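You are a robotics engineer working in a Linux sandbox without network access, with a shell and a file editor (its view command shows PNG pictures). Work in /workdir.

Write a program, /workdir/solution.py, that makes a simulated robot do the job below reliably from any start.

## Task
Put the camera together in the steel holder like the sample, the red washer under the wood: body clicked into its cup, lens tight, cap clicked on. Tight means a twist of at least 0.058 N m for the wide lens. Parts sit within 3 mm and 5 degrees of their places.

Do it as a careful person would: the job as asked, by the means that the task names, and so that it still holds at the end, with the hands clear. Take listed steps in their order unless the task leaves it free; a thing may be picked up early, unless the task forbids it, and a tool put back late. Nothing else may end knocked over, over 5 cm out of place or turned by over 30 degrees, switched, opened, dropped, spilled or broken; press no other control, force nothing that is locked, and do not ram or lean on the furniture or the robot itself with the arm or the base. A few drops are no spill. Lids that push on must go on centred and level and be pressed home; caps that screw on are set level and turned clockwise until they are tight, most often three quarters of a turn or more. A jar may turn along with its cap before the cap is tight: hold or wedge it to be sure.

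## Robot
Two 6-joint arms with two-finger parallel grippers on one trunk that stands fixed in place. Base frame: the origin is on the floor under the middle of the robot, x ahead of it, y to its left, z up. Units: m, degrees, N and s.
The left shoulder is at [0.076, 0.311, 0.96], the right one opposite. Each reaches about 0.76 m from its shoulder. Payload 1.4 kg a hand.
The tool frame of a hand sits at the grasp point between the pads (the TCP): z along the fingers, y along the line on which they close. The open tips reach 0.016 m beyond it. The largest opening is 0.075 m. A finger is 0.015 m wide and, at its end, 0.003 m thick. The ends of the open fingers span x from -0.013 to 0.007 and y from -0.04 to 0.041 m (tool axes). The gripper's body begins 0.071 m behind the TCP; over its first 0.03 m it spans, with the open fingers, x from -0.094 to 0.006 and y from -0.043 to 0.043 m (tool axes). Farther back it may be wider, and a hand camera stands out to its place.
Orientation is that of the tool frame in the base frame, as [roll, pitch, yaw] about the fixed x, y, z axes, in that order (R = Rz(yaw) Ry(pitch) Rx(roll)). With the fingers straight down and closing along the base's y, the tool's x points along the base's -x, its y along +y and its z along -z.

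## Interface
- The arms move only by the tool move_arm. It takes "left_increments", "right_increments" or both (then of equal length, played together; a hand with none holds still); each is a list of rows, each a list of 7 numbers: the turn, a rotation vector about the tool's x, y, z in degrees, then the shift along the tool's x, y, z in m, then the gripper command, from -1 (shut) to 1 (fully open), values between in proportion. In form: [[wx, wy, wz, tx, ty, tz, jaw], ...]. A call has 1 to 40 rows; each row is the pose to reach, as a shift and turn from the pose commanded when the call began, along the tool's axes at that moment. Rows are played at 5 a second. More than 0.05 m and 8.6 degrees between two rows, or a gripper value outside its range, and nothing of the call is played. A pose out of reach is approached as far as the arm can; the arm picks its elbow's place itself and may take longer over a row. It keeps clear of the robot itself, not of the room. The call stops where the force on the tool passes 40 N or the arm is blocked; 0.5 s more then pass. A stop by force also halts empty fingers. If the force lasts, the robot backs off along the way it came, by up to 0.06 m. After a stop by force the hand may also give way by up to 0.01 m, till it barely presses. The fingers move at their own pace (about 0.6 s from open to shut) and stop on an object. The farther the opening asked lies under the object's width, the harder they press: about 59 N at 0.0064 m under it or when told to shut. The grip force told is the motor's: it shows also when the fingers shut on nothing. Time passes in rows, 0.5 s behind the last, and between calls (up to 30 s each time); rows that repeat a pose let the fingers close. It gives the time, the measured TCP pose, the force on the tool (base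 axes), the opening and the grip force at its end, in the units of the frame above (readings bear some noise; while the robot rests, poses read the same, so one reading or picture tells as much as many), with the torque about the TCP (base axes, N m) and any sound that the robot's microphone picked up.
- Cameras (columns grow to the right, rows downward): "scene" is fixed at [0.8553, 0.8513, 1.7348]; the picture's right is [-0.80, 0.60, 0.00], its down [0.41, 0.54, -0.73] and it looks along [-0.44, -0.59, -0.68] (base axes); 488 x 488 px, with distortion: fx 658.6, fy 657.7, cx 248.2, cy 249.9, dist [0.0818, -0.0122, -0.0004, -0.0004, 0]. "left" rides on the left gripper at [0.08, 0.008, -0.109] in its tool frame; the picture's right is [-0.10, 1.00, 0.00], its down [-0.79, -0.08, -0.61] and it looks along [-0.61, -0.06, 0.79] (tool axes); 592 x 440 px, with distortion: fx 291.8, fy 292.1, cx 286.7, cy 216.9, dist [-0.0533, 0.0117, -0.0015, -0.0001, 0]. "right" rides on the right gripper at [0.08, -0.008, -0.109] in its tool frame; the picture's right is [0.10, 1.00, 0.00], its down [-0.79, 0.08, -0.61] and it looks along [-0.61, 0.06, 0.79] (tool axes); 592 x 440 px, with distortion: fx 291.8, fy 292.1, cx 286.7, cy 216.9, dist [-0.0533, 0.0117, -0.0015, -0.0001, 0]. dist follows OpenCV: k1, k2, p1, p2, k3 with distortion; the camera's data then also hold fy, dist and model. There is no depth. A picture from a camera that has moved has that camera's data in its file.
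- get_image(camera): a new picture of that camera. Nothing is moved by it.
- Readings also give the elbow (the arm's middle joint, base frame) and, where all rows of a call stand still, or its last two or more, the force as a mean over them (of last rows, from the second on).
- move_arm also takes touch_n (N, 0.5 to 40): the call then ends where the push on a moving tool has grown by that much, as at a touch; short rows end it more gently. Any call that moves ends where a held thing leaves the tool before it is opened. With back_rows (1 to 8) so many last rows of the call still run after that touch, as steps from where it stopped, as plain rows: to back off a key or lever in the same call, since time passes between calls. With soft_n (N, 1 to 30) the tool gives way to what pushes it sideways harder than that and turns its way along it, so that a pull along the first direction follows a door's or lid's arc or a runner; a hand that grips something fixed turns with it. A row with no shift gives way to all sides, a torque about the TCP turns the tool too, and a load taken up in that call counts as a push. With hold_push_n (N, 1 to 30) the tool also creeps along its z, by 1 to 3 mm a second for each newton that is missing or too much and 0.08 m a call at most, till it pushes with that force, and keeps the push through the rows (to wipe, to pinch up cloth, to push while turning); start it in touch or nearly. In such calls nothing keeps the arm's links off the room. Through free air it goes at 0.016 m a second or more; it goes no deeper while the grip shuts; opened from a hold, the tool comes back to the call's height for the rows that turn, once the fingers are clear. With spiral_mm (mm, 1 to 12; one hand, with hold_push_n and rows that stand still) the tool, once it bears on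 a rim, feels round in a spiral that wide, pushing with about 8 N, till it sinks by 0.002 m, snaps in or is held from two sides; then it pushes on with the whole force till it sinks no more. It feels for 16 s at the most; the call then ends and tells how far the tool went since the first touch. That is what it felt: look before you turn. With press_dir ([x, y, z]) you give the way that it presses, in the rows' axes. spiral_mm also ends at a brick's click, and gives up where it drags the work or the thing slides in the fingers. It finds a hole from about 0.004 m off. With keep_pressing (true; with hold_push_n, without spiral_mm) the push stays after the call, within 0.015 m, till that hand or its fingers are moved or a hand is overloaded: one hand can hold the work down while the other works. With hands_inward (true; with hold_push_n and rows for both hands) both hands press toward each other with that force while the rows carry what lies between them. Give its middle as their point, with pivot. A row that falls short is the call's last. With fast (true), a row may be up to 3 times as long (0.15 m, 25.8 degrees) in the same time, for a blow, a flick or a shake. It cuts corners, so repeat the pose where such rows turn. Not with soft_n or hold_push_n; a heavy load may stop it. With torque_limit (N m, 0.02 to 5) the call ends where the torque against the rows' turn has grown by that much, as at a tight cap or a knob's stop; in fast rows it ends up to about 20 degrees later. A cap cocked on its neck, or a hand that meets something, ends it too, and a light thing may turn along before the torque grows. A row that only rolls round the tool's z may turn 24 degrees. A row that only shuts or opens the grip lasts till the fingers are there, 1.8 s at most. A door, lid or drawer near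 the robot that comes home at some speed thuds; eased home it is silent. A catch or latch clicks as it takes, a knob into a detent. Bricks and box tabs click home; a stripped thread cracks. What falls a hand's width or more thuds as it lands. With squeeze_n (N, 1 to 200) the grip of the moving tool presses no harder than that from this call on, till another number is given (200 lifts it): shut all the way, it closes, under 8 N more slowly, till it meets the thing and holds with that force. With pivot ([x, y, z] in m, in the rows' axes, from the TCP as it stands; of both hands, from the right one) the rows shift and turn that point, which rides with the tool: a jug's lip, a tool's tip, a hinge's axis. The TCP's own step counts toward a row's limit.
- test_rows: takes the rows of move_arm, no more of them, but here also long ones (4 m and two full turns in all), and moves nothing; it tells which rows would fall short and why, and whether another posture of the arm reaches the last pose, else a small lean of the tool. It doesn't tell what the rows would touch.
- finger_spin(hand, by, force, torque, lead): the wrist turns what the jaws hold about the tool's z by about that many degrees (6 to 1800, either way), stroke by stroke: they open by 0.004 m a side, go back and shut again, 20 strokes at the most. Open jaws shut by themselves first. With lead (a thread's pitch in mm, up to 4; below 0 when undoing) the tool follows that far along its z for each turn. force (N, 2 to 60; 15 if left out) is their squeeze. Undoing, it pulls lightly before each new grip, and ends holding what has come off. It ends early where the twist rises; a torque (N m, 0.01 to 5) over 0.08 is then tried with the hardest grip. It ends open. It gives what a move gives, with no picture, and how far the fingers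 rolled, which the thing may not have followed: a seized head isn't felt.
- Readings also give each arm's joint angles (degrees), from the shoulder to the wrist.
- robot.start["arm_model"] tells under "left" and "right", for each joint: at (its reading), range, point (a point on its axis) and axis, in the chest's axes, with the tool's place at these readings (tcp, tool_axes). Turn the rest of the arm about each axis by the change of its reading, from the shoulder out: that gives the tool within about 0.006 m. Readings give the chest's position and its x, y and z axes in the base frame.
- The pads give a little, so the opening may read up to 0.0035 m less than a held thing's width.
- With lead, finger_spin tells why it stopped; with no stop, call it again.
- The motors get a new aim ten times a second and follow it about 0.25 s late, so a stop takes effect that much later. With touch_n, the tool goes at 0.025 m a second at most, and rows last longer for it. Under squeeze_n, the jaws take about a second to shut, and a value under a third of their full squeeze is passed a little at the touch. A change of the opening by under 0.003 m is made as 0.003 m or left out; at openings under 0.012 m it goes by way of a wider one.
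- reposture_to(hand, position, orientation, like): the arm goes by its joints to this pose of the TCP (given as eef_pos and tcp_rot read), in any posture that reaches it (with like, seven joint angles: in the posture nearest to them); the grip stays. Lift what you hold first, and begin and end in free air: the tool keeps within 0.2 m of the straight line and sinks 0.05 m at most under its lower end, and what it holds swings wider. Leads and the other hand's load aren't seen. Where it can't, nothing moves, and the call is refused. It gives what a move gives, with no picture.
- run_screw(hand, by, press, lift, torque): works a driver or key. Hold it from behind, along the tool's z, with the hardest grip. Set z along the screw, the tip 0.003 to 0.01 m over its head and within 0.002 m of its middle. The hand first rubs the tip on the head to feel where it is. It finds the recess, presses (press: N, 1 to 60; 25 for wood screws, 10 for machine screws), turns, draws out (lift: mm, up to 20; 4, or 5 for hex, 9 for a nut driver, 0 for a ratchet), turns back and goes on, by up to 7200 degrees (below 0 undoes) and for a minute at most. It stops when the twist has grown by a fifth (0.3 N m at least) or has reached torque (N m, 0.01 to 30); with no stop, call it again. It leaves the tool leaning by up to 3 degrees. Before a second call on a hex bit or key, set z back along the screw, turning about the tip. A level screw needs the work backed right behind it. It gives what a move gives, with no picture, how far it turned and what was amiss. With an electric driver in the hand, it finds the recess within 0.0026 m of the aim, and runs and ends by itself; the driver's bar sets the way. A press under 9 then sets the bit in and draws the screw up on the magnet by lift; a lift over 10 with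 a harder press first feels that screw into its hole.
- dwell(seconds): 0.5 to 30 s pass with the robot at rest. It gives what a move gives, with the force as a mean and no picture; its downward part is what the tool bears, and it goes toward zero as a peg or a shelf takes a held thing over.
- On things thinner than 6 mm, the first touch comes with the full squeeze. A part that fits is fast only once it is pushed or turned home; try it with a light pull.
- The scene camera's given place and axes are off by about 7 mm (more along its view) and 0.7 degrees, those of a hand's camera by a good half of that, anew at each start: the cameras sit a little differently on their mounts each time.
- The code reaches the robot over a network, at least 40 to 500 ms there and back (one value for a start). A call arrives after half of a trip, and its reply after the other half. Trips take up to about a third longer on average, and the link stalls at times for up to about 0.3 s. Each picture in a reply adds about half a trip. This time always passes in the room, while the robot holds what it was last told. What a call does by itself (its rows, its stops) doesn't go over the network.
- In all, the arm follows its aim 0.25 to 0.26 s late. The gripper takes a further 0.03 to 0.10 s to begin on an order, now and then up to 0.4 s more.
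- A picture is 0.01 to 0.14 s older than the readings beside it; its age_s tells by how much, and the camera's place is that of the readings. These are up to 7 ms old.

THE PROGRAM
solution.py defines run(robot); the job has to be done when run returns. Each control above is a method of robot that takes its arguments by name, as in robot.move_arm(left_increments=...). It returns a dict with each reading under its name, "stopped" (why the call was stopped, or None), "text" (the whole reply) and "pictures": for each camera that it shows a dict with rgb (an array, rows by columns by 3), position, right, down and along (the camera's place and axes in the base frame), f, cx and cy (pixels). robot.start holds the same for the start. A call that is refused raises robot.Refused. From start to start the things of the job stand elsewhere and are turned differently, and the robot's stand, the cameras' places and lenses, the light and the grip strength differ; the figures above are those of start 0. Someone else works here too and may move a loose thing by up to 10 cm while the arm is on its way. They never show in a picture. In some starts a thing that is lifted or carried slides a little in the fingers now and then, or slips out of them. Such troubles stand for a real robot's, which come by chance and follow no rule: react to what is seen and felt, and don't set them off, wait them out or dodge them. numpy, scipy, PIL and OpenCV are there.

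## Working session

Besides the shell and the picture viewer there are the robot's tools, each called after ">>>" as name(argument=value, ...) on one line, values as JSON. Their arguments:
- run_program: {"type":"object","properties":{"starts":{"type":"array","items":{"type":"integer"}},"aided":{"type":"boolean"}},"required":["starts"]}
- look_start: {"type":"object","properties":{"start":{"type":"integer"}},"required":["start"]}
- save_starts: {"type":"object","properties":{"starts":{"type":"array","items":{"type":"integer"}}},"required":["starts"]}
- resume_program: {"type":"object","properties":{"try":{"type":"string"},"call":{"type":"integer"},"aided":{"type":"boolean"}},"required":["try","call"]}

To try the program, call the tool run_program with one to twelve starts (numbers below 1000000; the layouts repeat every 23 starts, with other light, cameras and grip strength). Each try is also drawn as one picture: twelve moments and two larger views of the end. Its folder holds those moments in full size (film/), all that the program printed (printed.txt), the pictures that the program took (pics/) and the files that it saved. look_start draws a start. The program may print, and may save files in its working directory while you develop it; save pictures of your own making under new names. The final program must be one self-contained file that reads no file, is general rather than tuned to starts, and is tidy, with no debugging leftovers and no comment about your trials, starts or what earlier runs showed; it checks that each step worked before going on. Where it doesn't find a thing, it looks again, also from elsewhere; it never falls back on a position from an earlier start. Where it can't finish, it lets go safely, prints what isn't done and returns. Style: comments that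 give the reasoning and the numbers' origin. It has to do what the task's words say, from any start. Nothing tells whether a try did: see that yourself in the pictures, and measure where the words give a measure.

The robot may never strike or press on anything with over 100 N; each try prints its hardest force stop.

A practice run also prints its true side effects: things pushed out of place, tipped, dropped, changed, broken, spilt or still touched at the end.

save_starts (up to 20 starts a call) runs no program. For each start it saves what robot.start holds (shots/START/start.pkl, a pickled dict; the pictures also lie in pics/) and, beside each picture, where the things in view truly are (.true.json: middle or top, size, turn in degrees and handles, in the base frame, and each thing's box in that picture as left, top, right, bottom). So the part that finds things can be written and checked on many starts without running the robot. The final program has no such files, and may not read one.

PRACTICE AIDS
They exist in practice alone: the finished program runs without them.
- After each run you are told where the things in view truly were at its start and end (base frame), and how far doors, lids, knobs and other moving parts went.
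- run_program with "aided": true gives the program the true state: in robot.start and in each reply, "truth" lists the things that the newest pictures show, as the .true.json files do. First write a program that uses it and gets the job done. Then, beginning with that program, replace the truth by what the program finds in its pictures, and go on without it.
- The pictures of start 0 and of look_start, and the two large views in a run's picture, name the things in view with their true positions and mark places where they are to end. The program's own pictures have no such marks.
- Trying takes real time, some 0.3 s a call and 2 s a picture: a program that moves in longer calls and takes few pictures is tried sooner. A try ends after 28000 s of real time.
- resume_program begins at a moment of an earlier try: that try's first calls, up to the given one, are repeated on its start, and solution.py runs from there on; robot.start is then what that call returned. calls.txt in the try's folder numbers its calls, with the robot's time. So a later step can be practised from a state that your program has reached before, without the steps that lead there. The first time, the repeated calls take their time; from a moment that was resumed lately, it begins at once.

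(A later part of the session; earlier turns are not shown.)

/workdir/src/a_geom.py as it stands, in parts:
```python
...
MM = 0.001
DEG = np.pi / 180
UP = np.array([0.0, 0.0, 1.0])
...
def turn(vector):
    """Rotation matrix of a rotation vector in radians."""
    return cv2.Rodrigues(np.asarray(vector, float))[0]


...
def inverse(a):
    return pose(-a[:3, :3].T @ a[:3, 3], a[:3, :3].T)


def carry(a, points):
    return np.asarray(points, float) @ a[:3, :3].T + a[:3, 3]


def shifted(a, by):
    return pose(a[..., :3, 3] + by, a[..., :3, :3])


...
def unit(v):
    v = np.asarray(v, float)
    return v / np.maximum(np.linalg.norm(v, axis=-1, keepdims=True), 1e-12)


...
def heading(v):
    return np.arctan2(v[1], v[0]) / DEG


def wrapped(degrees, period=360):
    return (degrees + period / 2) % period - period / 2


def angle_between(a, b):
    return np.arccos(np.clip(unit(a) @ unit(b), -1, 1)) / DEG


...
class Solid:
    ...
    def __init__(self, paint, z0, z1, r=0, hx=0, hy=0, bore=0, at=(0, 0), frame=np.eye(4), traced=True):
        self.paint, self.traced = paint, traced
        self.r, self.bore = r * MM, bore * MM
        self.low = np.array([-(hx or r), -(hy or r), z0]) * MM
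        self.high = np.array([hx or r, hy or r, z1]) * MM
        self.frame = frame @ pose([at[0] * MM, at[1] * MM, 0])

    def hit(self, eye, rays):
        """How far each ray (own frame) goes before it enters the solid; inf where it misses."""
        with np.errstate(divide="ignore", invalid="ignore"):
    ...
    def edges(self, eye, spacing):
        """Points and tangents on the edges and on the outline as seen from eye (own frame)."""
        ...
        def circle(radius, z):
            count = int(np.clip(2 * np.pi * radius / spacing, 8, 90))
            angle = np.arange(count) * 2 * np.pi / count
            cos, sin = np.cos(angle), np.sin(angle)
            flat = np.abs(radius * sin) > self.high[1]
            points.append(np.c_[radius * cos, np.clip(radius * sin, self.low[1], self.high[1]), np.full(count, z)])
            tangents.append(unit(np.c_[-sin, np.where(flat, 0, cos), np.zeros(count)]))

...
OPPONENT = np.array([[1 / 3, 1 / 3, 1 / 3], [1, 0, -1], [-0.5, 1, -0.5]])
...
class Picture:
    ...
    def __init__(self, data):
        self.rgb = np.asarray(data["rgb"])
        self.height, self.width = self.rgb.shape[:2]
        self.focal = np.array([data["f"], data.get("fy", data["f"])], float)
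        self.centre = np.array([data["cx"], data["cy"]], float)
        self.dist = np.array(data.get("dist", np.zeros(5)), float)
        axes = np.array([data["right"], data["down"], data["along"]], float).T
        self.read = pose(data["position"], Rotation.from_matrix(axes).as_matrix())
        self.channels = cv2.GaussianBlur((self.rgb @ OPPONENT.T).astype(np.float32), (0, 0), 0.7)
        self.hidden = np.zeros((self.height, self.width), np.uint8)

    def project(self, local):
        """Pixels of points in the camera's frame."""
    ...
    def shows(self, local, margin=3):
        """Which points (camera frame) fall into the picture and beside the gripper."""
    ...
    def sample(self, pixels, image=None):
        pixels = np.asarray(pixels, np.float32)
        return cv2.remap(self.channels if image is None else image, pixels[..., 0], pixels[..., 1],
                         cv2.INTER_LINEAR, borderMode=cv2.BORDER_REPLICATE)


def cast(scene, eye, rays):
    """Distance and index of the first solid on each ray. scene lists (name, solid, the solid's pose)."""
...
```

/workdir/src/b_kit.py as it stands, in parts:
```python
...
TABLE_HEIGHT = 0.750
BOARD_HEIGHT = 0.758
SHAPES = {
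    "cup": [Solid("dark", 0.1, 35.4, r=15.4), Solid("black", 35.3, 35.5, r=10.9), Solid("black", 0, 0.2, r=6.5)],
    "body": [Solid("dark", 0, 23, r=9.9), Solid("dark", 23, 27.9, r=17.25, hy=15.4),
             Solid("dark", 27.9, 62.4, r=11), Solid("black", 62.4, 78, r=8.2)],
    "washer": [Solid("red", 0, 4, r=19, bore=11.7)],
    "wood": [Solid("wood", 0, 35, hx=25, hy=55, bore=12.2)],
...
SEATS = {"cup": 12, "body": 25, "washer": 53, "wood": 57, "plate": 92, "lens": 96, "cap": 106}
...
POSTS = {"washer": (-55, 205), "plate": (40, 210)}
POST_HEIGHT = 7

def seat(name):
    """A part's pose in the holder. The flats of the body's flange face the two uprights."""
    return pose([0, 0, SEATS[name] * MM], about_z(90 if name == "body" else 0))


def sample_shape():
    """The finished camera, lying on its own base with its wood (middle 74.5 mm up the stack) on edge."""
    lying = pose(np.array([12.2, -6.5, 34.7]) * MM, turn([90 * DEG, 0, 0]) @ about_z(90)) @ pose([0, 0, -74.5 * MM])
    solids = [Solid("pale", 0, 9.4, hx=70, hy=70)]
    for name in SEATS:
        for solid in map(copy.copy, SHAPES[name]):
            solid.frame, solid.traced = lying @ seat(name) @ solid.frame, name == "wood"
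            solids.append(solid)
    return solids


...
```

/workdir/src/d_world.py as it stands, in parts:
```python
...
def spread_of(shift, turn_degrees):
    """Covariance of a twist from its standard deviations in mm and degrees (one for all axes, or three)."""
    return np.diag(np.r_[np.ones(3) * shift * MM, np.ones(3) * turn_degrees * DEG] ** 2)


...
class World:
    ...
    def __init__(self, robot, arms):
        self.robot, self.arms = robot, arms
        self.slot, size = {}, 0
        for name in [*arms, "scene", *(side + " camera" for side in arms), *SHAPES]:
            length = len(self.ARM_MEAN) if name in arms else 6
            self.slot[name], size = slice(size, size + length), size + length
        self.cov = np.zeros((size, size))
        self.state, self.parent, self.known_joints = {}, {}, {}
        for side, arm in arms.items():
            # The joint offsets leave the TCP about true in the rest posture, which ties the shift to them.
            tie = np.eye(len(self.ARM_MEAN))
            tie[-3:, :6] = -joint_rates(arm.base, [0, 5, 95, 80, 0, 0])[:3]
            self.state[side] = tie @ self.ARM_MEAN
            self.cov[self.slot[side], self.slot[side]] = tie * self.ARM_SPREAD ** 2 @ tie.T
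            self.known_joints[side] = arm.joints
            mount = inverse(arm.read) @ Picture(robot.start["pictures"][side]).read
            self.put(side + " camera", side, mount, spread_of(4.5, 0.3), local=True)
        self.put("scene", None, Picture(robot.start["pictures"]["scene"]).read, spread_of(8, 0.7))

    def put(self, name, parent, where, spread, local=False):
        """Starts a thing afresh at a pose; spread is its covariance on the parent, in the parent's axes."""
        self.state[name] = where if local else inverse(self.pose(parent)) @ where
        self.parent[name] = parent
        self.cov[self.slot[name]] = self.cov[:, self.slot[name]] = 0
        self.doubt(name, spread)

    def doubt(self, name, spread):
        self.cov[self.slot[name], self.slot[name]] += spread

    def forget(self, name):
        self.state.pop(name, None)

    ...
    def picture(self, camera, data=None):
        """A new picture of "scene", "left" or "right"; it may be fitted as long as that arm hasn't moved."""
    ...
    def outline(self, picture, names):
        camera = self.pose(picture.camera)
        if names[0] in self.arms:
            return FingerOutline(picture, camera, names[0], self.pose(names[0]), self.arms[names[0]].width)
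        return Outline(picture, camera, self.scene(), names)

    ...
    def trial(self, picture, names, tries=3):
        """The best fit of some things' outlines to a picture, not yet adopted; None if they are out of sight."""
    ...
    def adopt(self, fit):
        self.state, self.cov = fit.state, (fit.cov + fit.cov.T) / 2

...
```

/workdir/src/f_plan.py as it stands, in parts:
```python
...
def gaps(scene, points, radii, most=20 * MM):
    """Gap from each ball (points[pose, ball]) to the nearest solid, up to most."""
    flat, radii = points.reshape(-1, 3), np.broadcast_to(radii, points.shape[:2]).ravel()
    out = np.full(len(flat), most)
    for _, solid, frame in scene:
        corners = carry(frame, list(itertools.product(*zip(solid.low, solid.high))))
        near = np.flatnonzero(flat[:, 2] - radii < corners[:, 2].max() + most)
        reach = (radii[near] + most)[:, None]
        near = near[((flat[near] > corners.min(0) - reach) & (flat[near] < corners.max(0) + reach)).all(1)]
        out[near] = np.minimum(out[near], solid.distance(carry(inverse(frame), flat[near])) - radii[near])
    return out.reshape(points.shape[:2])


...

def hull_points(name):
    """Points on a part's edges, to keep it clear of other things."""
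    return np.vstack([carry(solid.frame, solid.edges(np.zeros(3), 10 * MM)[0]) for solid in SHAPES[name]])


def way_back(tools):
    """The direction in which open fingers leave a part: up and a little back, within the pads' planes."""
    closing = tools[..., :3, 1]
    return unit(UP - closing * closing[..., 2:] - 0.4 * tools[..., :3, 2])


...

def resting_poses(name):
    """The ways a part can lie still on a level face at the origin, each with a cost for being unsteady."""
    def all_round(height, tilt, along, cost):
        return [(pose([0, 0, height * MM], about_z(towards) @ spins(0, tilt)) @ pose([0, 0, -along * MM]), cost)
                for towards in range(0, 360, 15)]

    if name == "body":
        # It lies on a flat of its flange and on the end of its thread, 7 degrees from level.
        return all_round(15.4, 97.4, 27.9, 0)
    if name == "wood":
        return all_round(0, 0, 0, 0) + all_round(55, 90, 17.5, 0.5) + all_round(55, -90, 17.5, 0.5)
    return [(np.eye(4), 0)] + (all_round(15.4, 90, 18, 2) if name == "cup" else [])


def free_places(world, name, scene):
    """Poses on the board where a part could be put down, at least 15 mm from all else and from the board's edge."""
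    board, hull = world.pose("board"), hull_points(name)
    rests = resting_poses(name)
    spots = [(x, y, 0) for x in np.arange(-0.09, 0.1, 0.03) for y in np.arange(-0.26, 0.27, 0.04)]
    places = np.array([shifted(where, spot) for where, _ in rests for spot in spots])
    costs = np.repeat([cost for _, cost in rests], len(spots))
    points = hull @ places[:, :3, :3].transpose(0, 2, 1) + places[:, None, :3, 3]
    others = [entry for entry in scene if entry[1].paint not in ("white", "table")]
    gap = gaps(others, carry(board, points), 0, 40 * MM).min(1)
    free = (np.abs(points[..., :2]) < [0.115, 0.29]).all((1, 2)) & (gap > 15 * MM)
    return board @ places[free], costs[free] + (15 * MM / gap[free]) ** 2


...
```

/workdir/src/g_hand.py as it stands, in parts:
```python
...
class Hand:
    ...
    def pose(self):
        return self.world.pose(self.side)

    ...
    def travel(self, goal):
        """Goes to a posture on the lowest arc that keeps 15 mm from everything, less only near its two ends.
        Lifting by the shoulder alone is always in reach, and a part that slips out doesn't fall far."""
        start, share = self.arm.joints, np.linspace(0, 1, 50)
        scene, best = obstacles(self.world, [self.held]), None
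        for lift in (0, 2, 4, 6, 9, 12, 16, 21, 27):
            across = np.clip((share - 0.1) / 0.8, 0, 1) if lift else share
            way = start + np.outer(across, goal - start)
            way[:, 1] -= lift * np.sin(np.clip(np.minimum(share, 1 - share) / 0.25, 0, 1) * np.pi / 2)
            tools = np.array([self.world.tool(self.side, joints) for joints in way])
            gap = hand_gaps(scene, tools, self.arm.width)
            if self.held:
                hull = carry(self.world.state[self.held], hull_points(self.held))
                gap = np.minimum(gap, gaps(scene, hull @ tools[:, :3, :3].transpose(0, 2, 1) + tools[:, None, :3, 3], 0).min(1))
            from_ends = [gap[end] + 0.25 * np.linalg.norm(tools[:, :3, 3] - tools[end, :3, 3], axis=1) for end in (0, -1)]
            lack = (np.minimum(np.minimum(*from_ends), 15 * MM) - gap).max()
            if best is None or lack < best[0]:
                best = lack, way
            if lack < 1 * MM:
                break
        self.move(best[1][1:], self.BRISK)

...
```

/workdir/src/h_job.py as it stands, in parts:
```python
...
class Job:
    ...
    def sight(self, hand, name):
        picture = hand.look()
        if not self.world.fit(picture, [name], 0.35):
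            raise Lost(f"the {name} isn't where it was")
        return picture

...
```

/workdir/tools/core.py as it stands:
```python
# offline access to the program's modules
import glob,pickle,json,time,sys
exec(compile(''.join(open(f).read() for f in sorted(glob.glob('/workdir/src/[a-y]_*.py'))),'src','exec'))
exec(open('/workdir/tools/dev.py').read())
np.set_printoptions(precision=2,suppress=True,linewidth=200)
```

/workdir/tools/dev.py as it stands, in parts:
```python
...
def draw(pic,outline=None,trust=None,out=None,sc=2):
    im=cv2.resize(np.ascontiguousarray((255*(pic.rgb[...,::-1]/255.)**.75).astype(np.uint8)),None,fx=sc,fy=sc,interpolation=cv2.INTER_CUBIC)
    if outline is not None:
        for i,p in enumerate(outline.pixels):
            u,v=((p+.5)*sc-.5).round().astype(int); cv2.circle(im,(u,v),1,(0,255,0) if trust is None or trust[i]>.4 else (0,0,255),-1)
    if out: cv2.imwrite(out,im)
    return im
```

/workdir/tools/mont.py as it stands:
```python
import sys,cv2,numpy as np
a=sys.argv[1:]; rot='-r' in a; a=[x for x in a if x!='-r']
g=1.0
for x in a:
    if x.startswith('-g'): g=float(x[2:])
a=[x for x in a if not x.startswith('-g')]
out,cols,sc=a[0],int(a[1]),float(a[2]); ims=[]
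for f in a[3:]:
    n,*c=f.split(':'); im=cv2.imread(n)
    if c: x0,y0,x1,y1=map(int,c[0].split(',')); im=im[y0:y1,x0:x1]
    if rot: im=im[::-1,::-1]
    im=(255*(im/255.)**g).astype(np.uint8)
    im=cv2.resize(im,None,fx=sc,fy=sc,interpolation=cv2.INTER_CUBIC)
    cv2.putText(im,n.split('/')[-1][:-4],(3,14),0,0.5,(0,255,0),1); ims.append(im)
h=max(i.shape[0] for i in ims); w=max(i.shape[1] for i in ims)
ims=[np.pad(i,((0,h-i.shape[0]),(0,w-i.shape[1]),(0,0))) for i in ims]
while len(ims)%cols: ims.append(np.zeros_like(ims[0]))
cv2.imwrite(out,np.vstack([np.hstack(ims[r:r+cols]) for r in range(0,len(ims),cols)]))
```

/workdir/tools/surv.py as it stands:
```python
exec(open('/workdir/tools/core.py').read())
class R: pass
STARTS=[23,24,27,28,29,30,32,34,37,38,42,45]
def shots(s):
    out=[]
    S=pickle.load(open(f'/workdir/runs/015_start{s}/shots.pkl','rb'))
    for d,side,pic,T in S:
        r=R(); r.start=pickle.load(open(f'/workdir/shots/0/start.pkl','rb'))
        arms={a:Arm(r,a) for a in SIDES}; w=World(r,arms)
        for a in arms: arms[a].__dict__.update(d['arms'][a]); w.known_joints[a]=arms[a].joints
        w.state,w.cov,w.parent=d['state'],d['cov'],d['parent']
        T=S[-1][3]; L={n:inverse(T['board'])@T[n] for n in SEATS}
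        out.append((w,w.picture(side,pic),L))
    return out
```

```bash
cd /workdir
cat > /tmp/a.py <<'E'
exec(open('tools/surv.py').read())
ims=[]
for s in (23,29,45):
    for w,p,L in shots(s):
        c=w.pose('board')@L['cup']; loc=carry(inverse(w.pose(p.camera)),carry(c,[[0,0,.018],[0,0,.036]]))
        if p.shows(loc,15).all():
            px=p.project(loc); u,v=px[0].astype(int)
            im=np.pad(p.rgb,((40,40),(40,40),(0,0)))[v:v+80,u:u+80,::-1]
            im=cv2.resize((255*(im/255.)**.55).astype(np.uint8),None,fx=4,fy=4,interpolation=cv2.INTER_CUBIC)
            cv2.circle(im,tuple(((px[1]-[u,v]+40)*4).astype(int)),3,(0,255,0),-1); ims.append(im[::-1,::-1])
cv2.imwrite('/tmp/m.png',np.hstack(ims[:5]))
E
python3 /tmp/a.py; ls runs/017_start3/pics/0[2-5]*left.png | tr '\n' ' ';  python3 tools/mont.py /tmp/m2.png 4 2 -r -g0.55 $(for f in 025 027 034 054; do echo runs/017_start3/pics/${f}_left.png:200,60,380,260; done); python3 -c "
import cv2,numpy as np
a,b=cv2.imread('/tmp/m.png'),cv2.imread('/tmp/m2.png'); w=max(a.shape[1],b.shape[1])
cv2.imwrite('/tmp/m.png',np.vstack([np.pad(i,((0,0),(0,w-i.shape[1]),(0,0))) for i in (a,b)]))"
```

```text
runs/017_start3/pics/025_left.png runs/017_start3/pics/027_left.png runs/017_start3/pics/030_left.png runs/017_start3/pics/034_left.png runs/017_start3/pics/039_left.png runs/017_start3/pics/041_left.png runs/017_start3/pics/047_left.png runs/017_start3/pics/050_left.png runs/017_start3/pics/054_left.png runs/017_start3/pics/058_left.png 
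```

View /tmp/m.png

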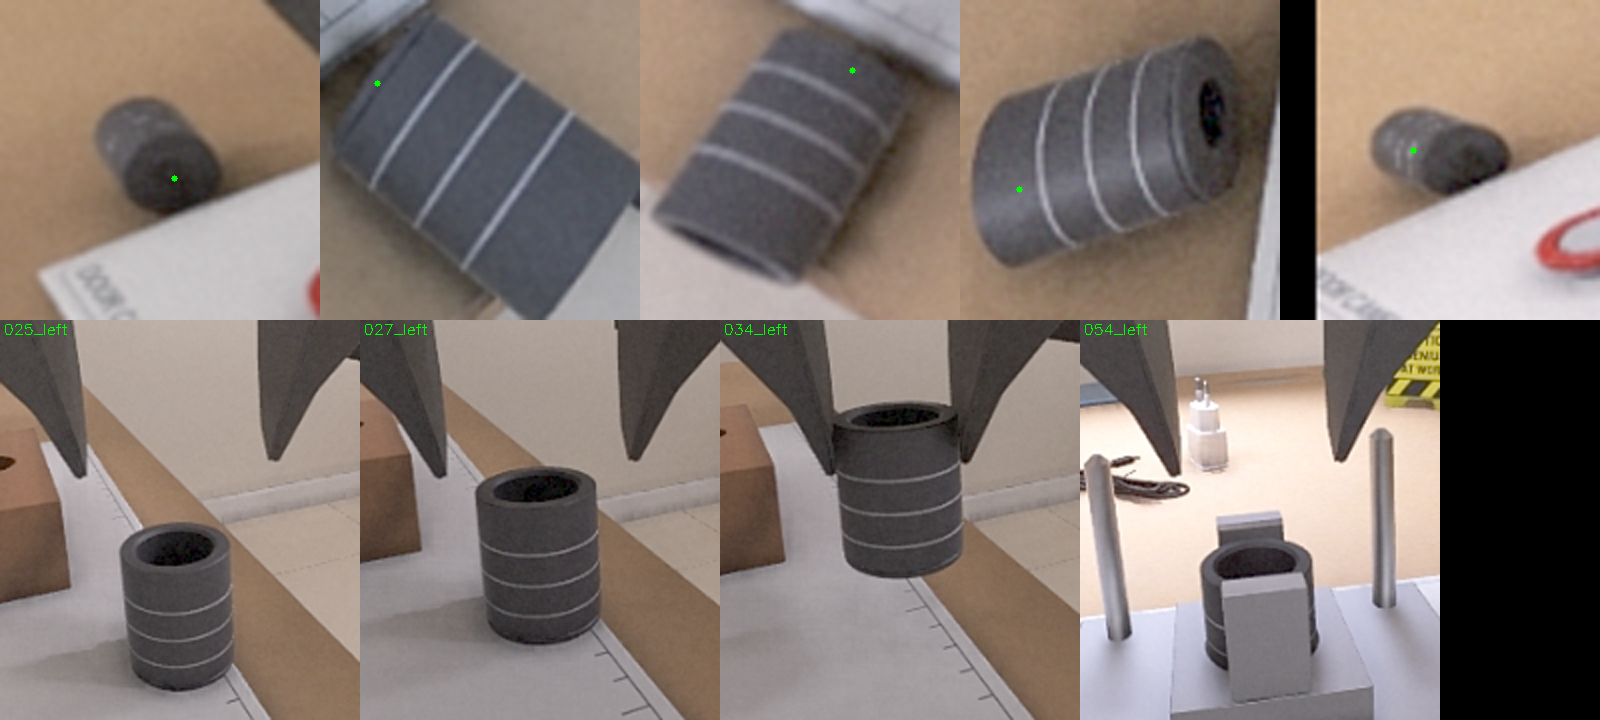

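```bash
cd /workdir; python3 - <<'E'
s=open('src/e_find.py').read()
s+='''

# The paints' colours against the board's white, as logarithms of brightness, red over blue and green over both:
# mean and scatter of pixels sampled from hand and scene pictures under several lights.
TINTS = {"dark": [(-1.5, 0, -0.03), (0.38, 0.2, 0.1)], "white": [(-0.25, -0.02, 0), (0.33, 0.12, 0.05)],
         "table": [(-0.55, 0.64, 0.04), (0.3, 0.14, 0.045)], "wood": [(-1.1, 0.78, -0.045), (0.33, 0.15, 0.045)],
         "blue": [(-0.85, -1.15, -0.08), (0.5, 0.33, 0.12)], "red": [(-1.1, 1.4, -0.6), (0.5, 0.35, 0.2)],
         "brass": [(-0.45, 1.2, 0.32), (0.6, 0.3, 0.13)]}
# Paints of known things that could pass for a part's paint, in the shade at least.
LOOKALIKES = {"dark": ("dark", "black", "steel"), "wood": ("wood", "pale"), "brass": ("brass", "pale"),
              "blue": ("blue",), "red": ("red",)}


def paint_shares(world, picture):
    """For each paint, how likely each pixel is to show it."""
    if picture.shares is None:
        camera, scene = world.pose(picture.camera), world.scene()
        points = carry(world.pose("board"), [(x, y, 0) for x in np.arange(-0.11, 0.12, 0.01) for y in np.arange(-0.28, 0.29, 0.01)])
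        points = points[picture.shows(carry(inverse(camera), points))]
        bare = [scene[i][1].paint == "white" for i in cast(scene, camera[:3, 3], unit(points - camera[:3, 3]))[1]]
        if sum(bare) > 40 or picture.camera not in world.whites:
            u, v = np.round(picture.project(carry(inverse(camera), points[bare]))).astype(int).T
            colours = picture.rgb[v, u] if sum(bare) > 40 else picture.rgb.reshape(-1, 3)
            world.whites[picture.camera] = np.median(colours[colours.sum(1) >= np.median(colours.sum(1))], axis=0)
        smooth = cv2.GaussianBlur(picture.rgb.astype(np.float32), (0, 0), 0.9)
        tint = (np.log((smooth + 8) / (world.whites[picture.camera] + 8)) @ OPPONENT.T).astype(np.float32)
        # Black holes count as dark, and glare as white.
        tint[..., 0] = np.clip(tint[..., 0], -1.6, 0)
        odds = {paint: np.exp(-0.5 * (((tint - np.float32(mean)) / np.float32(scatter)) ** 2).sum(2)) / float(np.prod(scatter))
                for paint, (mean, scatter) in TINTS.items()}
        total = sum(odds.values()) + 0.02
        picture.shares = {paint: value / total for paint, value in odds.items()}
    return picture.shares


def likeness(world, picture, name):
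    """How well the colours bear out a part's pose: the share of its paint where it should show less the share
    close around it, and how much of the part is in sight."""
    camera, paint = world.pose(picture.camera), SHAPES[name][0].paint
    corners = picture.project(carry(inverse(camera) @ world.pose(name), HULLS[name]))
    low, high = corners.min(0), corners.max(0)
    step = max(np.sqrt(np.prod(high - low)) / 36, 1)
    pixels = np.stack(np.meshgrid(*[np.arange(a - 5 * step, b + 5 * step, step) for a, b in zip(low, high)]), -1)
    local = picture.rays(pixels.reshape(-1, 2))
    rays, shape, scene = local @ camera[:3, :3].T, pixels.shape[:2], world.scene()
    whole = (cast([entry for entry in scene if entry[0] == name], camera[:3, 3], rays)[1] >= 0).reshape(shape)
    first = cast(scene, camera[:3, 3], rays)[1].reshape(shape)
    owner = np.array([entry[0] for entry in scene] + [""])[first]
    alike = np.array([entry[1].paint in LOOKALIKES[paint] for entry in scene] + [False])[first]
    shown = picture.shows(local).reshape(shape)
    inside = shown & (owner == name) & np.array([entry[1].paint != "steel" for entry in scene] + [False])[first]
    near = [cv2.dilate(whole.astype(np.uint8), np.ones((size, size), np.uint8)) > 0 for size in (3, 9)]
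    around = shown & near[1] & ~near[0] & ~alike
    share = picture.sample(pixels, paint_shares(world, picture)[paint])
    fit = share[inside].sum() / (inside.sum() + 3) - share[around].sum() / (around.sum() + 3)
    return fit, (shown & (owner == name)).sum() / (whole.sum() + 1)


def settled(name, where):
    """How a part that is set down level at where (board's frame) may come to rest: on the board, tipped over its
    edge or on the table beside it. Near the bounds between these, both ways are given."""
    hull, half, drop = carry(where, HULLS[name]), SHAPES["board"][0].high[:2], BOARD_HEIGHT - TABLE_HEIGHT
    axis = np.argmax(np.abs(hull[:, :2].mean(0)) - half)
    outward = np.eye(3)[axis] * np.sign(hull[:, axis].mean())
    beyond, edge = hull @ outward - half[axis], half[axis] * outward
    ways = [where] if beyond.mean() < 6 * MM else []
    if beyond.min() > -8 * MM:
        ways.append(shifted(where, -drop * UP))
    if beyond.mean() > -6 * MM and beyond.min() < 0:
        tips = [pose(edge, turn(np.cross(UP, outward) * angle * DEG)) @ pose(-edge) for angle in range(1, 31)]
        ways.append(next((tip for tip in tips if carry(tip, hull)[:, 2].min() < -drop), tips[-1]) @ where)
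    return ways


def guesses(world, picture, name):
    """Poses on the board (best first) at which a part's silhouette covers a patch of its paint."""
    paint, board = SHAPES[name][0].paint, world.pose("board")
    view = inverse(world.pose(picture.camera)) @ board
    eye = inverse(view)[:3, 3]

    def silhouette(canvas, point_sets, corner=0):
        for points in point_sets:
            if (carry(view, points)[:, 2] > 0.02).all():
                pixels = picture.project(carry(view, points)) - corner
                cv2.fillConvexPoly(canvas, cv2.convexHull(np.round(8 * pixels).astype(np.int32)), 1, shift=3)
        return canvas

    def spot(pixel, height):
        ray = picture.rays(pixel)[0] @ view[:3, :3]
        return eye + ray * (height - eye[2]) / min(ray[2], -0.05)

    known = [carry(inverse(board) @ frame, solid.hull) for _, solid, frame in world.scene([name]) if solid.paint in LOOKALIKES[paint]]
    blind = cv2.dilate(silhouette(picture.hidden.copy(), known), np.ones((5, 5), np.uint8)) > 0
    evidence = np.where(blind, 0, 2 * paint_shares(world, picture)[paint] - 1).astype(np.float32)
    patches = cv2.morphologyEx((evidence > 0).astype(np.uint8), cv2.MORPH_OPEN, np.ones((3, 3), np.uint8))
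    _, _, boxes, middles = cv2.connectedComponentsWithStats(patches)
    found, reach = [], np.linalg.norm(np.ptp(HULLS[name], axis=0))
    for (x, y, width, height, area), middle in zip(boxes[1:], middles[1:]):
        place = spot(middle, 10 * MM)
        scale = picture.focal[0] / np.linalg.norm(place - eye)
        # Parts lie on the board or, when moved or let fall, up to some 12 cm beside it.
        if (np.abs(place[:2]) > [0.25, 0.43]).any() or area < 0.04 * (reach * scale) ** 2:
            continue
        size = int(reach * scale * 0.8) + 6
        window = np.pad(evidence, size)[y:y + height + 2 * size + 1, x:x + width + 2 * size + 1]
        for rest, cost in resting_poses(name):
            centre = carry(rest, HULLS[name]).mean(0)
            where = shifted(rest, spot(middle, centre[2]) - centre)
            inside = silhouette(np.zeros((2 * size + 1,) * 2, np.uint8),
                                [carry(where @ solid.frame, solid.hull) for solid in SHAPES[name]], middle - size)
            around = cv2.dilate(inside, np.ones((2 * int(3 * MM * scale) + 3,) * 2, np.uint8)) - inside
            match = cv2.matchTemplate(window, np.float32(inside / (inside.sum() + 1) - around / (around.sum() + 1)), cv2.TM_CCORR)
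            best = np.array(np.unravel_index(match.argmax(), match.shape))[::-1] + [x, y]
            found.append((match.max() / 2 - 0.02 * cost, shifted(rest, spot(best, centre[2]) - centre)))
    return [where for match, where in sorted(found, key=lambda f: -f[0]) if match > 0.25]


def search(world, picture, names):
    """Looks for parts in a picture and adds them to the world. The dark parts resemble each other, so the best
    match is always taken first and its pixels are then spoken for."""
    missing, best = list(names), {}
    while missing:
        for name in [name for name in missing if name not in best]:
            best[name] = best_match(world, picture, name)
        name = max(missing, key=lambda n: best[n].worth)
        if best[name].worth < 0.95:
            break
        world.put(name, "board", best[name].where, best[name].spread, local=True)
        world.fit(picture, [name])
        missing.remove(name)
        best = {other: match for other, match in best.items() if SHAPES[other][0].paint != SHAPES[name][0].paint}
    return missing


def best_match(world, picture, name):
    """The pose of a part that edges and colours bear out best, with the sum of both (2 at most) as its worth."""
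    best, tried = SimpleNamespace(worth=0), []
    for guess in guesses(world, picture, name):
        if len(tried) == 4:
            break
        hull = carry(guess, HULLS[name])
        if any(np.linalg.norm(hull[:, None] - other, axis=2).min(1).max() < 9 * MM for other in tried):
            continue
        tried.append(hull)
        starts = [(where, abs(where[2, :3] @ guess[2, :3]) < 0.9999) for where in settled(name, guess)]
        if name in POSTS and np.linalg.norm(guess[:2, 3] - np.array(POSTS[name]) * MM) < 20 * MM:
            starts.append((pose(np.array([*POSTS[name], POST_HEIGHT]) * MM), False))
        for where, tipped in starts:
            spread = spread_of([4, 4, 2], [6, 6, 10]) if tipped else spread_of([4, 4, 0.5], [1, 1, 10])
            world.put(name, "board", where, spread, local=True)
            fit, before = world.trial(picture, [name], 2), world.state
            if fit:
                world.state = fit.state
                colour, in_sight = likeness(world, picture, name)
                worth = (fit.score + colour) * min(in_sight / 0.8, 1)
                if worth > best.worth:
                    best = SimpleNamespace(worth=worth, where=world.state[name], spread=spread, edges=fit.score, colour=colour)
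            world.state = before
            world.forget(name)
    return best
'''
open('src/e_find.py','w').write(s)
s=open('src/a_geom.py').read()
s=s.replace('''        self.frame = frame @ pose([at[0] * MM, at[1] * MM, 0])
''','''        self.frame = frame @ pose([at[0] * MM, at[1] * MM, 0])
        self.hull = self.edges(np.zeros(3), min(np.ptp([self.low, self.high], axis=0).max() / 4, r * MM / 2.6 or 1))[0] if r \\
            else np.array(list(itertools.product(*zip(self.low, self.high))))
''')
s=s.replace('''        self.hidden = np.zeros((self.height, self.width), np.uint8)
''','''        self.hidden, self.shares = np.zeros((self.height, self.width), np.uint8), None
''')
s=s.replace('''        self.hull = self.edges(np.zeros(3), min(np.ptp([self.low, self.high], axis=0).max() / 4, r * MM / 2.6 or 1))[0] if r \\
            else np.array(list(itertools.product(*zip(self.low, self.high))))
''','''        self.corners = np.array(list(itertools.product(*zip(self.low, self.high))))
        self.hull = self.edges(np.zeros(3), self.r / 3)[0] if r else self.corners
''')
open('src/a_geom.py','w').write(s)
s=open('src/d_world.py').read()
s=s.replace("self.state, self.parent, self.known_joints = {}, {}, {}","self.state, self.parent, self.known_joints, self.whites = {}, {}, {}, {}")
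open('src/d_world.py','w').write(s)
p=open('src/f_plan.py').read()
a=p.index('def hull_points'); b=p.index('def way_back')
p=p[:a]+p[b:]
a=p.index('def resting_poses'); b=p.index('def free_places')
rest=p[a:b]; p=p[:a]+p[b:]
p=p.replace('hull_points(name)','HULLS[name]').replace("carry(frame, list(itertools.product(*zip(solid.low, solid.high))))","carry(frame, solid.corners)")
open('src/f_plan.py','w').write(p)
s=open('src/g_hand.py').read().replace('hull_points(self.held)','HULLS[self.held]'); open('src/g_hand.py','w').write(s)
s=open('src/b_kit.py').read()
s=s.replace('''

def seat(name):''','''
# Points along each part's edges.
HULLS = {name: np.vstack([solid.edges(np.zeros(3), 10 * MM)[0] for solid in SHAPES[name]]) for name in SEATS}


def seat(name):''')
s=s.replace('def sample_shape',rest+'def sample_shape')
open('src/b_kit.py','w').write(s)
E
cat > tools/t5.py <<'E'
exec(open('/workdir/tools/surv.py').read())
def err(n,a,b):
    c=HULLS[n].mean(0); d=(carry(a,c)-carry(b,c))*1e3
    t=angle_between(a[:3,2],b[:3,2]); 
    y=wrapped(heading(a[:3,0])-heading(b[:3,0]),180) if n=='wood' else 0
    return d,t,y
for s in map(int,sys.argv[1:]) if sys.argv[1:] else STARTS:
    for k,(w,p,L) in enumerate(shots(s)):
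        t=time.time(); o=''
        vis={}
        for n in SEATS:
            w.put(n,'board',L[n],spread_of(1,1),True); vis[n]=likeness(w,p,n)[1] if p.shows(carry(inverse(w.pose(p.camera)),w.pose(n)[None,:3,3]),-0)[0] else 0; w.forget(n)
        W={}
        bm=best_match
        def best_match(w,p,n):
            W[n]=bm(w,p,n); return W[n]
        miss=search(w,p,SEATS); best_match=bm
        for n in SEATS:
            if n in miss:
                if vis[n]>.6 or W[n].worth>.7: o+=' [%s MISS vis%.1f w%.2f]'%(n,vis[n],W[n].worth)
            else:
                d,tl,y=err(n,w.state[n],L[n]); bad=np.linalg.norm(d)>4 or tl>6 or abs(y)>4
                o+=' %s %.2f+%.2f'%(n[:3],W[n].edges,W[n].colour)+(' BAD(%s t%.0f y%.0f)'%(d.round(),tl,y) if bad else '')
        print(s,k,o,'%.0fs'%(time.time()-t))
E
export OMP_NUM_THREADS=1; python3 tools/t5.py 23 24 27
```

```text
23 0  [cup MISS vis0.0 w0.72] bod 0.57+0.75 was 0.74+0.89 pla 0.71+0.90 BAD([ 7. -1. -7.] t1 y0) len 0.71+0.66 cap 0.57+0.91 BAD([1. 0. 1.] t46 y0) 3s
23 1  woo 0.58+0.83 len 0.75+0.64 cap 0.71+0.96 BAD([ 1. -1. -0.] t46 y0) 2s
23 2  bod 0.58+0.82 was 0.60+0.74 woo 0.52+0.82 pla 0.63+0.53 len 0.71+0.69 cap 0.62+0.95 BAD([1. 1. 1.] t45 y0) 3s
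23 3  cup 0.44+0.84 BAD([ -1. -11.   5.] t178 y0) bod 0.64+0.81 was 0.67+0.83 len 0.74+0.65 2s
24 0  cup 0.69+0.90 bod 0.65+0.90 was 0.70+0.91 pla 0.70+0.93 BAD([ 8. -1. -7.] t1 y0) len 0.73+0.80 cap 0.69+0.96 BAD([ 1. -1. -1.] t39 y0) 3s
24 1  woo 0.54+0.81 [plate MISS vis0.0 w0.71] len 0.74+0.77 cap 0.67+0.97 BAD([ 0. -0.  1.] t36 y0) 2s
24 2  woo 0.46+0.69 BAD([-15.  23.  38.] t90 y90) pla 0.64+0.66 len 0.71+0.70 cap 0.68+0.94 BAD([0. 1. 0.] t37 y0) 3s
24 3  cup 0.64+0.66 bod 0.59+0.77 was 0.65+0.82 cap 0.69+0.94 BAD([0. 0. 2.] t36 y0) 2s
27 0  cup 0.61+0.77 bod 0.57+0.76 was 0.68+0.90 woo 0.33+0.65 BAD([38. -6.  1.] t0 y60) pla 0.71+0.93 BAD([ 8. -1. -7.] t0 y0) len 0.72+0.84 cap 0.59+0.98 4s
27 1  woo 0.69+0.81 len 0.71+0.94 2s
27 2  [wood MISS vis0.5 w0.92] pla 0.61+0.58 len 0.42+0.60 BAD([  24. -307.    1.] t1 y0) 3s
27 3  cup 0.58+0.80 BAD([2. 4. 0.] t0 y0) bod 0.46+0.64 was 0.65+0.78 len 0.71+0.76 cap 0.53+0.92 3s
```

```bash
cd /workdir; export OMP_NUM_THREADS=1; cat > /tmp/a.py <<'E'
exec(open('/workdir/tools/surv.py').read())
ims=[]
for s,k in ((24,2),(27,0),(27,2),(27,3)):
    w,p,L=shots(s)[k]; miss=search(w,p,SEATS)
    ims.append(draw(p,w.outline(p,[n for n in SEATS if n not in miss]),sc=1.3)[::-1,::-1])
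cv2.imwrite('/tmp/m.png',np.vstack([np.hstack(ims[:2]),np.hstack(ims[2:])]))
E
python3 /tmp/a.py
```

```text
(no output)
```

View /tmp/m.png

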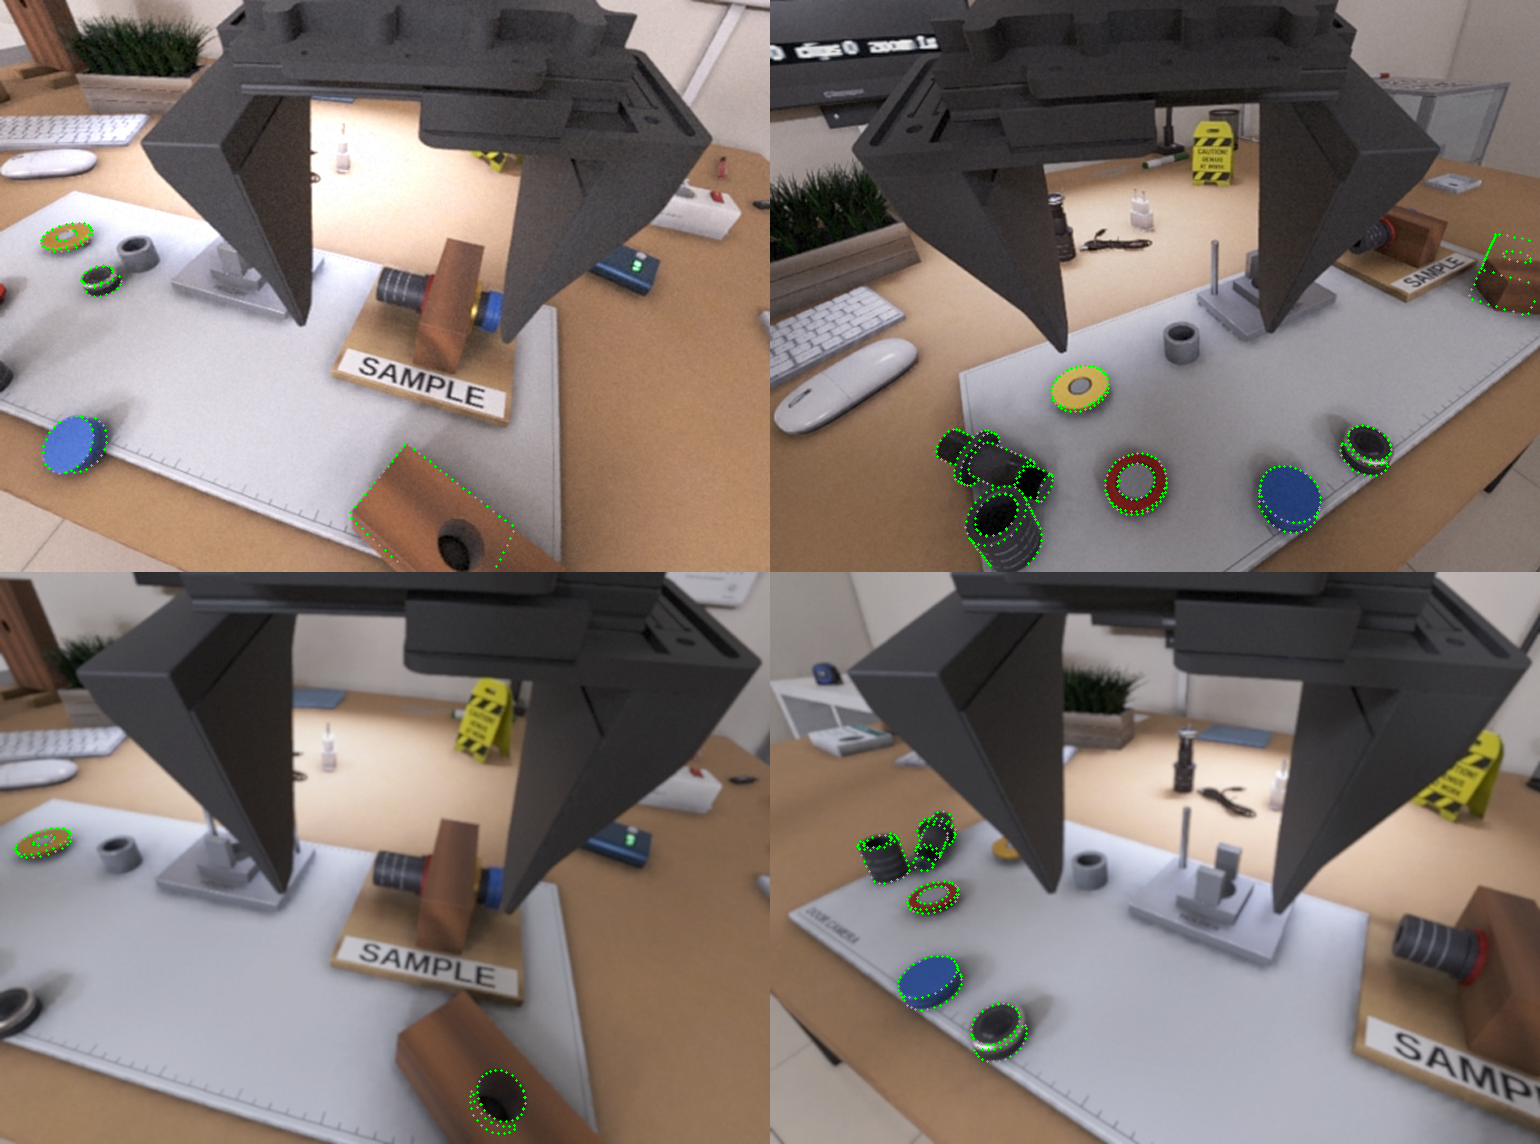

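```bash
cd /workdir; export OMP_NUM_THREADS=1; python3 - <<'E'
s=open('src/e_find.py').read()
a=s.index('def likeness'); b=s.index('def settled')
s=s[:a]+'''def likeness(world, picture, name):
    """How well the colours bear out a part's pose: the share of its paint where it should show, less the share
    close around it. Also gives how much of the part is in sight, and how much of its surroundings."""
    camera, paint = world.pose(picture.camera), SHAPES[name][0].paint
    local = carry(inverse(camera) @ world.pose(name), HULLS[name])
    if not picture.shows(local).any() or local[:, 2].min() < 0.02:
        return 0, 0, 0
    low, high = picture.project(local).min(0), picture.project(local).max(0)
    step = max(np.sqrt(np.prod(high - low)) / 36, 1)
    pixels = np.stack(np.meshgrid(*[np.arange(a - 5 * step, b + 5 * step, step) for a, b in zip(low, high)]), -1)
    local, shape, scene = picture.rays(pixels.reshape(-1, 2)), pixels.shape[:2], world.scene()
    rays, shown = local @ camera[:3, :3].T, picture.shows(local).reshape(shape)
    whole = (cast([entry for entry in scene if entry[0] == name], camera[:3, 3], rays)[1] >= 0).reshape(shape)
    first = cast(scene, camera[:3, 3], rays)[1].reshape(shape)
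    seen = shown & (np.array([entry[0] for entry in scene] + [""])[first] == name)
    paints = np.array([entry[1].paint for entry in scene] + ["table"])[first]
    near, far = (cv2.dilate(whole.astype(np.uint8), np.ones((size, size), np.uint8)) > 0 for size in (3, 9))
    inside, around = seen & (paints != "steel"), shown & far & ~near & ~np.isin(paints, LOOKALIKES[paint])
    shares = paint_shares(world, picture)
    own = picture.sample(pixels, shares[paint])
    # Wood where the board should be gives away the wood's own hole, which looks much like the lens.
    odd = np.maximum(own, picture.sample(pixels, shares["wood"]) * (paints == "white"))
    fit = own[inside].sum() / (inside.sum() + 3) - odd[around].sum() / (around.sum() + 3)
    return fit, seen.sum() / (whole.sum() + 1), shown[far & ~near].sum() / ((far & ~near).sum() + 1)


def judged(world, picture, name, tries=2):
    """A part's fit to a picture, not yet adopted, with the sum of what edges and colours say for it as its worth:
    1.2 to 1.7 for a part in plain view, and under 0.9 for most false matches."""
    fit, before = world.trial(picture, [name], tries), world.state
    if fit is None:
        return SimpleNamespace(worth=0, score=0, in_sight=0, framed=0)
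    world.state = fit.state
    fit.colour, fit.in_sight, fit.framed = likeness(world, picture, name)
    fit.worth, world.state = fit.score + fit.colour, before
    return fit


def best_of(world, picture, name, parent, starts, whole):
    """Tries a part at some poses on a parent, each with its spread and a bonus, and gives the best match.
    With whole, a part that is cut off by the picture's edge or the gripper counts less: it could be any length."""
    best = SimpleNamespace(worth=0)
    for where, spread, bonus in starts:
        world.put(name, parent, where, spread, local=True)
        fit = judged(world, picture, name)
        worth = fit.worth + bonus - whole * (2 * max(0.9 - fit.framed, 0) + max(0.7 - fit.in_sight, 0))
        if fit.score and worth > best.worth:
            best = SimpleNamespace(worth=worth, where=fit.state[name], spread=spread)
        world.forget(name)
    return best


'''+s[b:s.index('def search')]+'''def best_match(world, picture, name):
    starts, tried = [], []
    for guess in guesses(world, picture, name):
        hull = carry(guess, HULLS[name])
        if len(tried) < 4 and all(np.linalg.norm(hull[:, None] - other, axis=2).min(1).max() > 9 * MM for other in tried):
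            tried.append(hull)
            for where in settled(name, guess):
                level = where[2, :3] @ guess[2, :3] > 0.9999
                starts.append((where, LYING if level else TIPPED, 0.05 * level))
            # One view can't tell a ring on its post from one lying just behind it, which the post rules out.
            if name in POSTS and np.linalg.norm(guess[:2, 3] - np.array(POSTS[name]) * MM) < 25 * MM:
                starts.append((pose(np.array([*POSTS[name], POST_HEIGHT]) * MM), spread_of([1.5, 1.5, 0.5], [1, 1, 1]), 0.3))
    return best_of(world, picture, name, "board", starts, whole=True)


def search(world, picture, names):
    """Looks for loose parts in a picture and adds those found to the world. The dark parts resemble each other,
    so the best match is always taken first, and its pixels are then spoken for."""
    missing, best = list(names), {}
    while missing:
        best.update({name: best_match(world, picture, name) for name in missing if name not in best})
        name = max(missing, key=lambda n: best[n].worth)
        if best[name].worth < 1.15:
            return
        world.put(name, "board", best[name].where, best[name].spread, local=True)
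        world.fit(picture, [name])
        missing.remove(name)
        best = {other: match for other, match in best.items()
                if name != "wood" and SHAPES[other][0].paint != SHAPES[name][0].paint}


def review(world, picture, names):
    """Corrects the loose parts that are in plain view, and looks anew for those that aren't where they were."""
    for name in [name for name in names if name in world.state]:
        if likeness(world, picture, name)[1] > 0.7:
            world.doubt(name, spread_of([1.5, 1.5, 0.2], [0.5, 0.5, 2]))
            fit = judged(world, picture, name)
            if fit.worth > 0.9:
                world.adopt(fit)
            elif fit.worth < 0.7:
                world.forget(name)
    search(world, picture, [name for name in names if name not in world.state])


def cup_is_reversed(world, picture):
    """The cup's outline is the same both ways round, but its three white rings lie nearer to its closed end."""
    view = inverse(world.pose(picture.camera)) @ world.pose("cup")
    angles = (heading(inverse(view)[:3, 3]) + np.arange(-50, 51, 5)) * DEG
    heights, radius, length = np.arange(0, 35.6, 0.25), SHAPES["cup"][0].r, SHAPES["cup"][0].high[2] / MM
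    points = carry(view, [(radius * np.cos(a), radius * np.sin(a), z * MM) for z in heights for a in angles])
    bright = np.log(picture.sample(picture.project(points).reshape(len(heights), -1, 2))[..., 0] + 8)
    ridge = bright - np.maximum(np.roll(bright, 7, 0), np.roll(bright, -7, 0))
    shown = picture.shows(points).reshape(ridge.shape)
    ridge = np.clip((ridge * shown).sum(1) / (shown.sum(1) + 1), 0, 0.1)
    same, other = (max(np.interp(rings + shift, heights, ridge).sum() for shift in np.arange(-1.5, 1.6, 0.25))
                   for rings in (CUP_RINGS, length - CUP_RINGS))
    return other - same
'''
s=s.replace('''

def paint_shares''','''
# How far a first match may be off (mm, degrees), for a part that lies level and for one tipped over an edge.
LYING, TIPPED = spread_of([4, 4, 0.5], [1, 1, 10]), spread_of([4, 4, 2], [6, 6, 10])


def paint_shares''')
open('src/e_find.py','w').write(s)
s=open('src/b_kit.py').read()
s=s.replace("# Points along each","CUP_RINGS = np.array([7, 15, 23])\n# Points along each")
open('src/b_kit.py','w').write(s)
s=open('tools/t5.py').read()
s=s.replace("miss=search(w,p,SEATS); best_match=bm","search(w,p,SEATS); best_match=bm; miss=[n for n in SEATS if n not in w.state]").replace("o+=' %s %.2f+%.2f'%(n[:3],W[n].edges,W[n].colour)","o+=' %s %.2f'%(n[:3],W[n].worth)+('(%.2f)'%cup_is_reversed(w,p) if n=='cup' else '')").replace("t=angle_between(a[:3,2],b[:3,2]); ","t=abs(angle_between(a[:3,2],UP)-angle_between(b[:3,2],UP))").replace("W[n].worth>.7","W[n].worth>.9")
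open('tools/t5.py','w').write(s)
E
(python3 tools/t5.py 23 24 27 28 29 30 > /tmp/o1 2>&1 &  python3 tools/t5.py 32 34 37 38 42 45 > /tmp/o2 2>&1; wait); cat /tmp/o1 /tmp/o2
```

```text
23 0  bod 1.37 was 1.92 pla 1.91 len 1.43 3s
23 1  woo 1.47 len 1.44 cap 1.67 3s
23 2  bod 1.45 was 1.62 pla 1.45 len 1.44 cap 1.39 3s
23 3  cup 1.27(0.00) BAD([ -1. -11.   5.] t2 y0) bod 1.50 was 1.79 len 1.44 2s
24 0  cup 1.64(-0.14) bod 1.24 was 1.91 pla 1.91 len 1.58 cap 1.65 3s
24 1  woo 1.40 len 1.56 cap 1.16 2s
24 2  pla 1.60 len 1.46 cap 1.62 3s
24 3  cup 1.35(-0.27) bod 1.41 was 1.77 cap 1.63 2s
27 0  cup 1.21(-0.23) bod 1.37 was 1.88 pla 1.90 len 1.61 cap 1.62 3s
27 1  woo 1.55 2s
27 2  pla 1.48 2s
27 3  cup 1.43(-0.14) BAD([2. 4. 0.] t0 y0) [body MISS vis1.0 w1.15] was 1.73 len 1.52 cap 1.50 2s
28 0  cup 1.59(-0.20) bod 1.53 was 1.91 pla 1.86 len 1.57 4s
28 1  cup 1.70(-0.14) woo 1.50 pla 1.50 len 1.64 cap 1.61 3s
28 2  cup 1.62(-0.27) bod 1.21 was 1.68 woo 1.42 pla 1.51 len 1.62 cap 1.64 5s
28 3  cup 1.69(-0.30) bod 1.35 BAD([-1. -2.  4.] t0 y0) was 1.75 len 1.58 3s
29 0  [cup MISS vis0.0 w0.92] bod 1.49 was 1.90 pla 1.91 len 1.61 cap 1.34 2s
29 1  cup 1.19(0.30) bod 1.54 woo 1.49 pla 1.60 2s
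29 2  cup 1.28(0.30) bod 1.56 was 1.58 [wood MISS vis0.8 w1.10] pla 1.41 cap 1.53 3s
29 3  bod 1.60 was 1.63 len 1.39 cap 1.62 2s
30 0  bod 1.50 was 1.96 pla 1.92 len 1.48 cap 1.52 3s
30 1  [body MISS vis0.9 w0.94] len 1.38 2s
30 2  bod 1.26 pla 1.65 len 1.61 [cap MISS vis0.7 w0.94] 3s
30 3  cup 1.61(-0.26) was 1.86 woo 1.36 cap 1.63 2s
32 0  cup 1.38(-0.06) bod 1.66 was 1.86 pla 1.89 cap 1.55 2s
32 1  cup 1.48(-0.29) [body MISS vis0.0 w0.91] [wood MISS vis0.9 w0.91] pla 1.84 cap 1.57 3s
32 2  bod 1.30 was 1.62 pla 1.45 len 1.27 cap 1.60 3s
32 3  cup 1.55(-0.21) BAD([ 4.  3. -0.] t0 y0) bod 1.36 was 1.74 len 1.33 cap 1.64 2s
34 0  cup 1.64(-0.08) bod 1.35 was 1.92 pla 1.41 len 1.55 cap 1.63 3s
34 1  bod 1.35 woo 1.41 [plate MISS vis0.6 w1.02] len 1.59 3s
34 2  [cup MISS vis1.0 w1.05] was 1.68 woo 1.28 len 1.55 cap 1.53 4s
34 3  bod 1.25 pla 1.22 len 1.27 cap 1.62 2s
37 0  cup 1.65(-0.13) bod 1.49 was 1.93 pla 1.90 len 1.45 3s
37 1  woo 1.17 pla 1.42 len 1.48 3s
37 2  cup 1.66(-0.30) bod 1.47 was 1.72 pla 1.51 len 1.45 cap 1.55 3s
37 3  cup 1.73(-0.30) was 1.84 cap 1.59 2s
38 0  cup 1.37(0.00) bod 1.41 was 1.94 pla 1.84 len 1.55 cap 1.53 2s
38 1  cup 1.45(0.00) bod 1.44 woo 1.35 cap 1.58 2s
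38 2  bod 1.15 was 1.70 len 1.56 cap 1.53 3s
38 3  cup 1.44(0.00) bod 1.38 pla 1.43 len 1.59 cap 1.38 2s
42 0  cup 1.65(-0.01) bod 1.28 was 1.94 pla 1.81 2s
42 1  bod 1.43 woo 1.40 pla 1.46 cap 1.56 3s
42 2  cup 1.56(-0.30) bod 1.48 was 1.68 woo 1.41 pla 1.52 len 1.19 cap 1.27 4s
42 3  cup 1.69(-0.30) bod 1.34 was 1.79 len 1.40 3s
45 0  cup 1.43(-0.30) bod 1.30 was 1.92 pla 1.88 len 1.62 cap 1.51 3s
45 1  bod 1.46 woo 1.42 pla 1.44 cap 1.65 2s
45 2  cup 1.24(0.00) BAD([ -5. -19.   9.] t0 y0) was 1.65 pla 1.45 len 1.53 cap 1.65 3s
45 3  cup 1.18(0.00) BAD([ -5. -21.   9.] t0 y0) bod 1.36 was 1.63 len 1.57 2s
```

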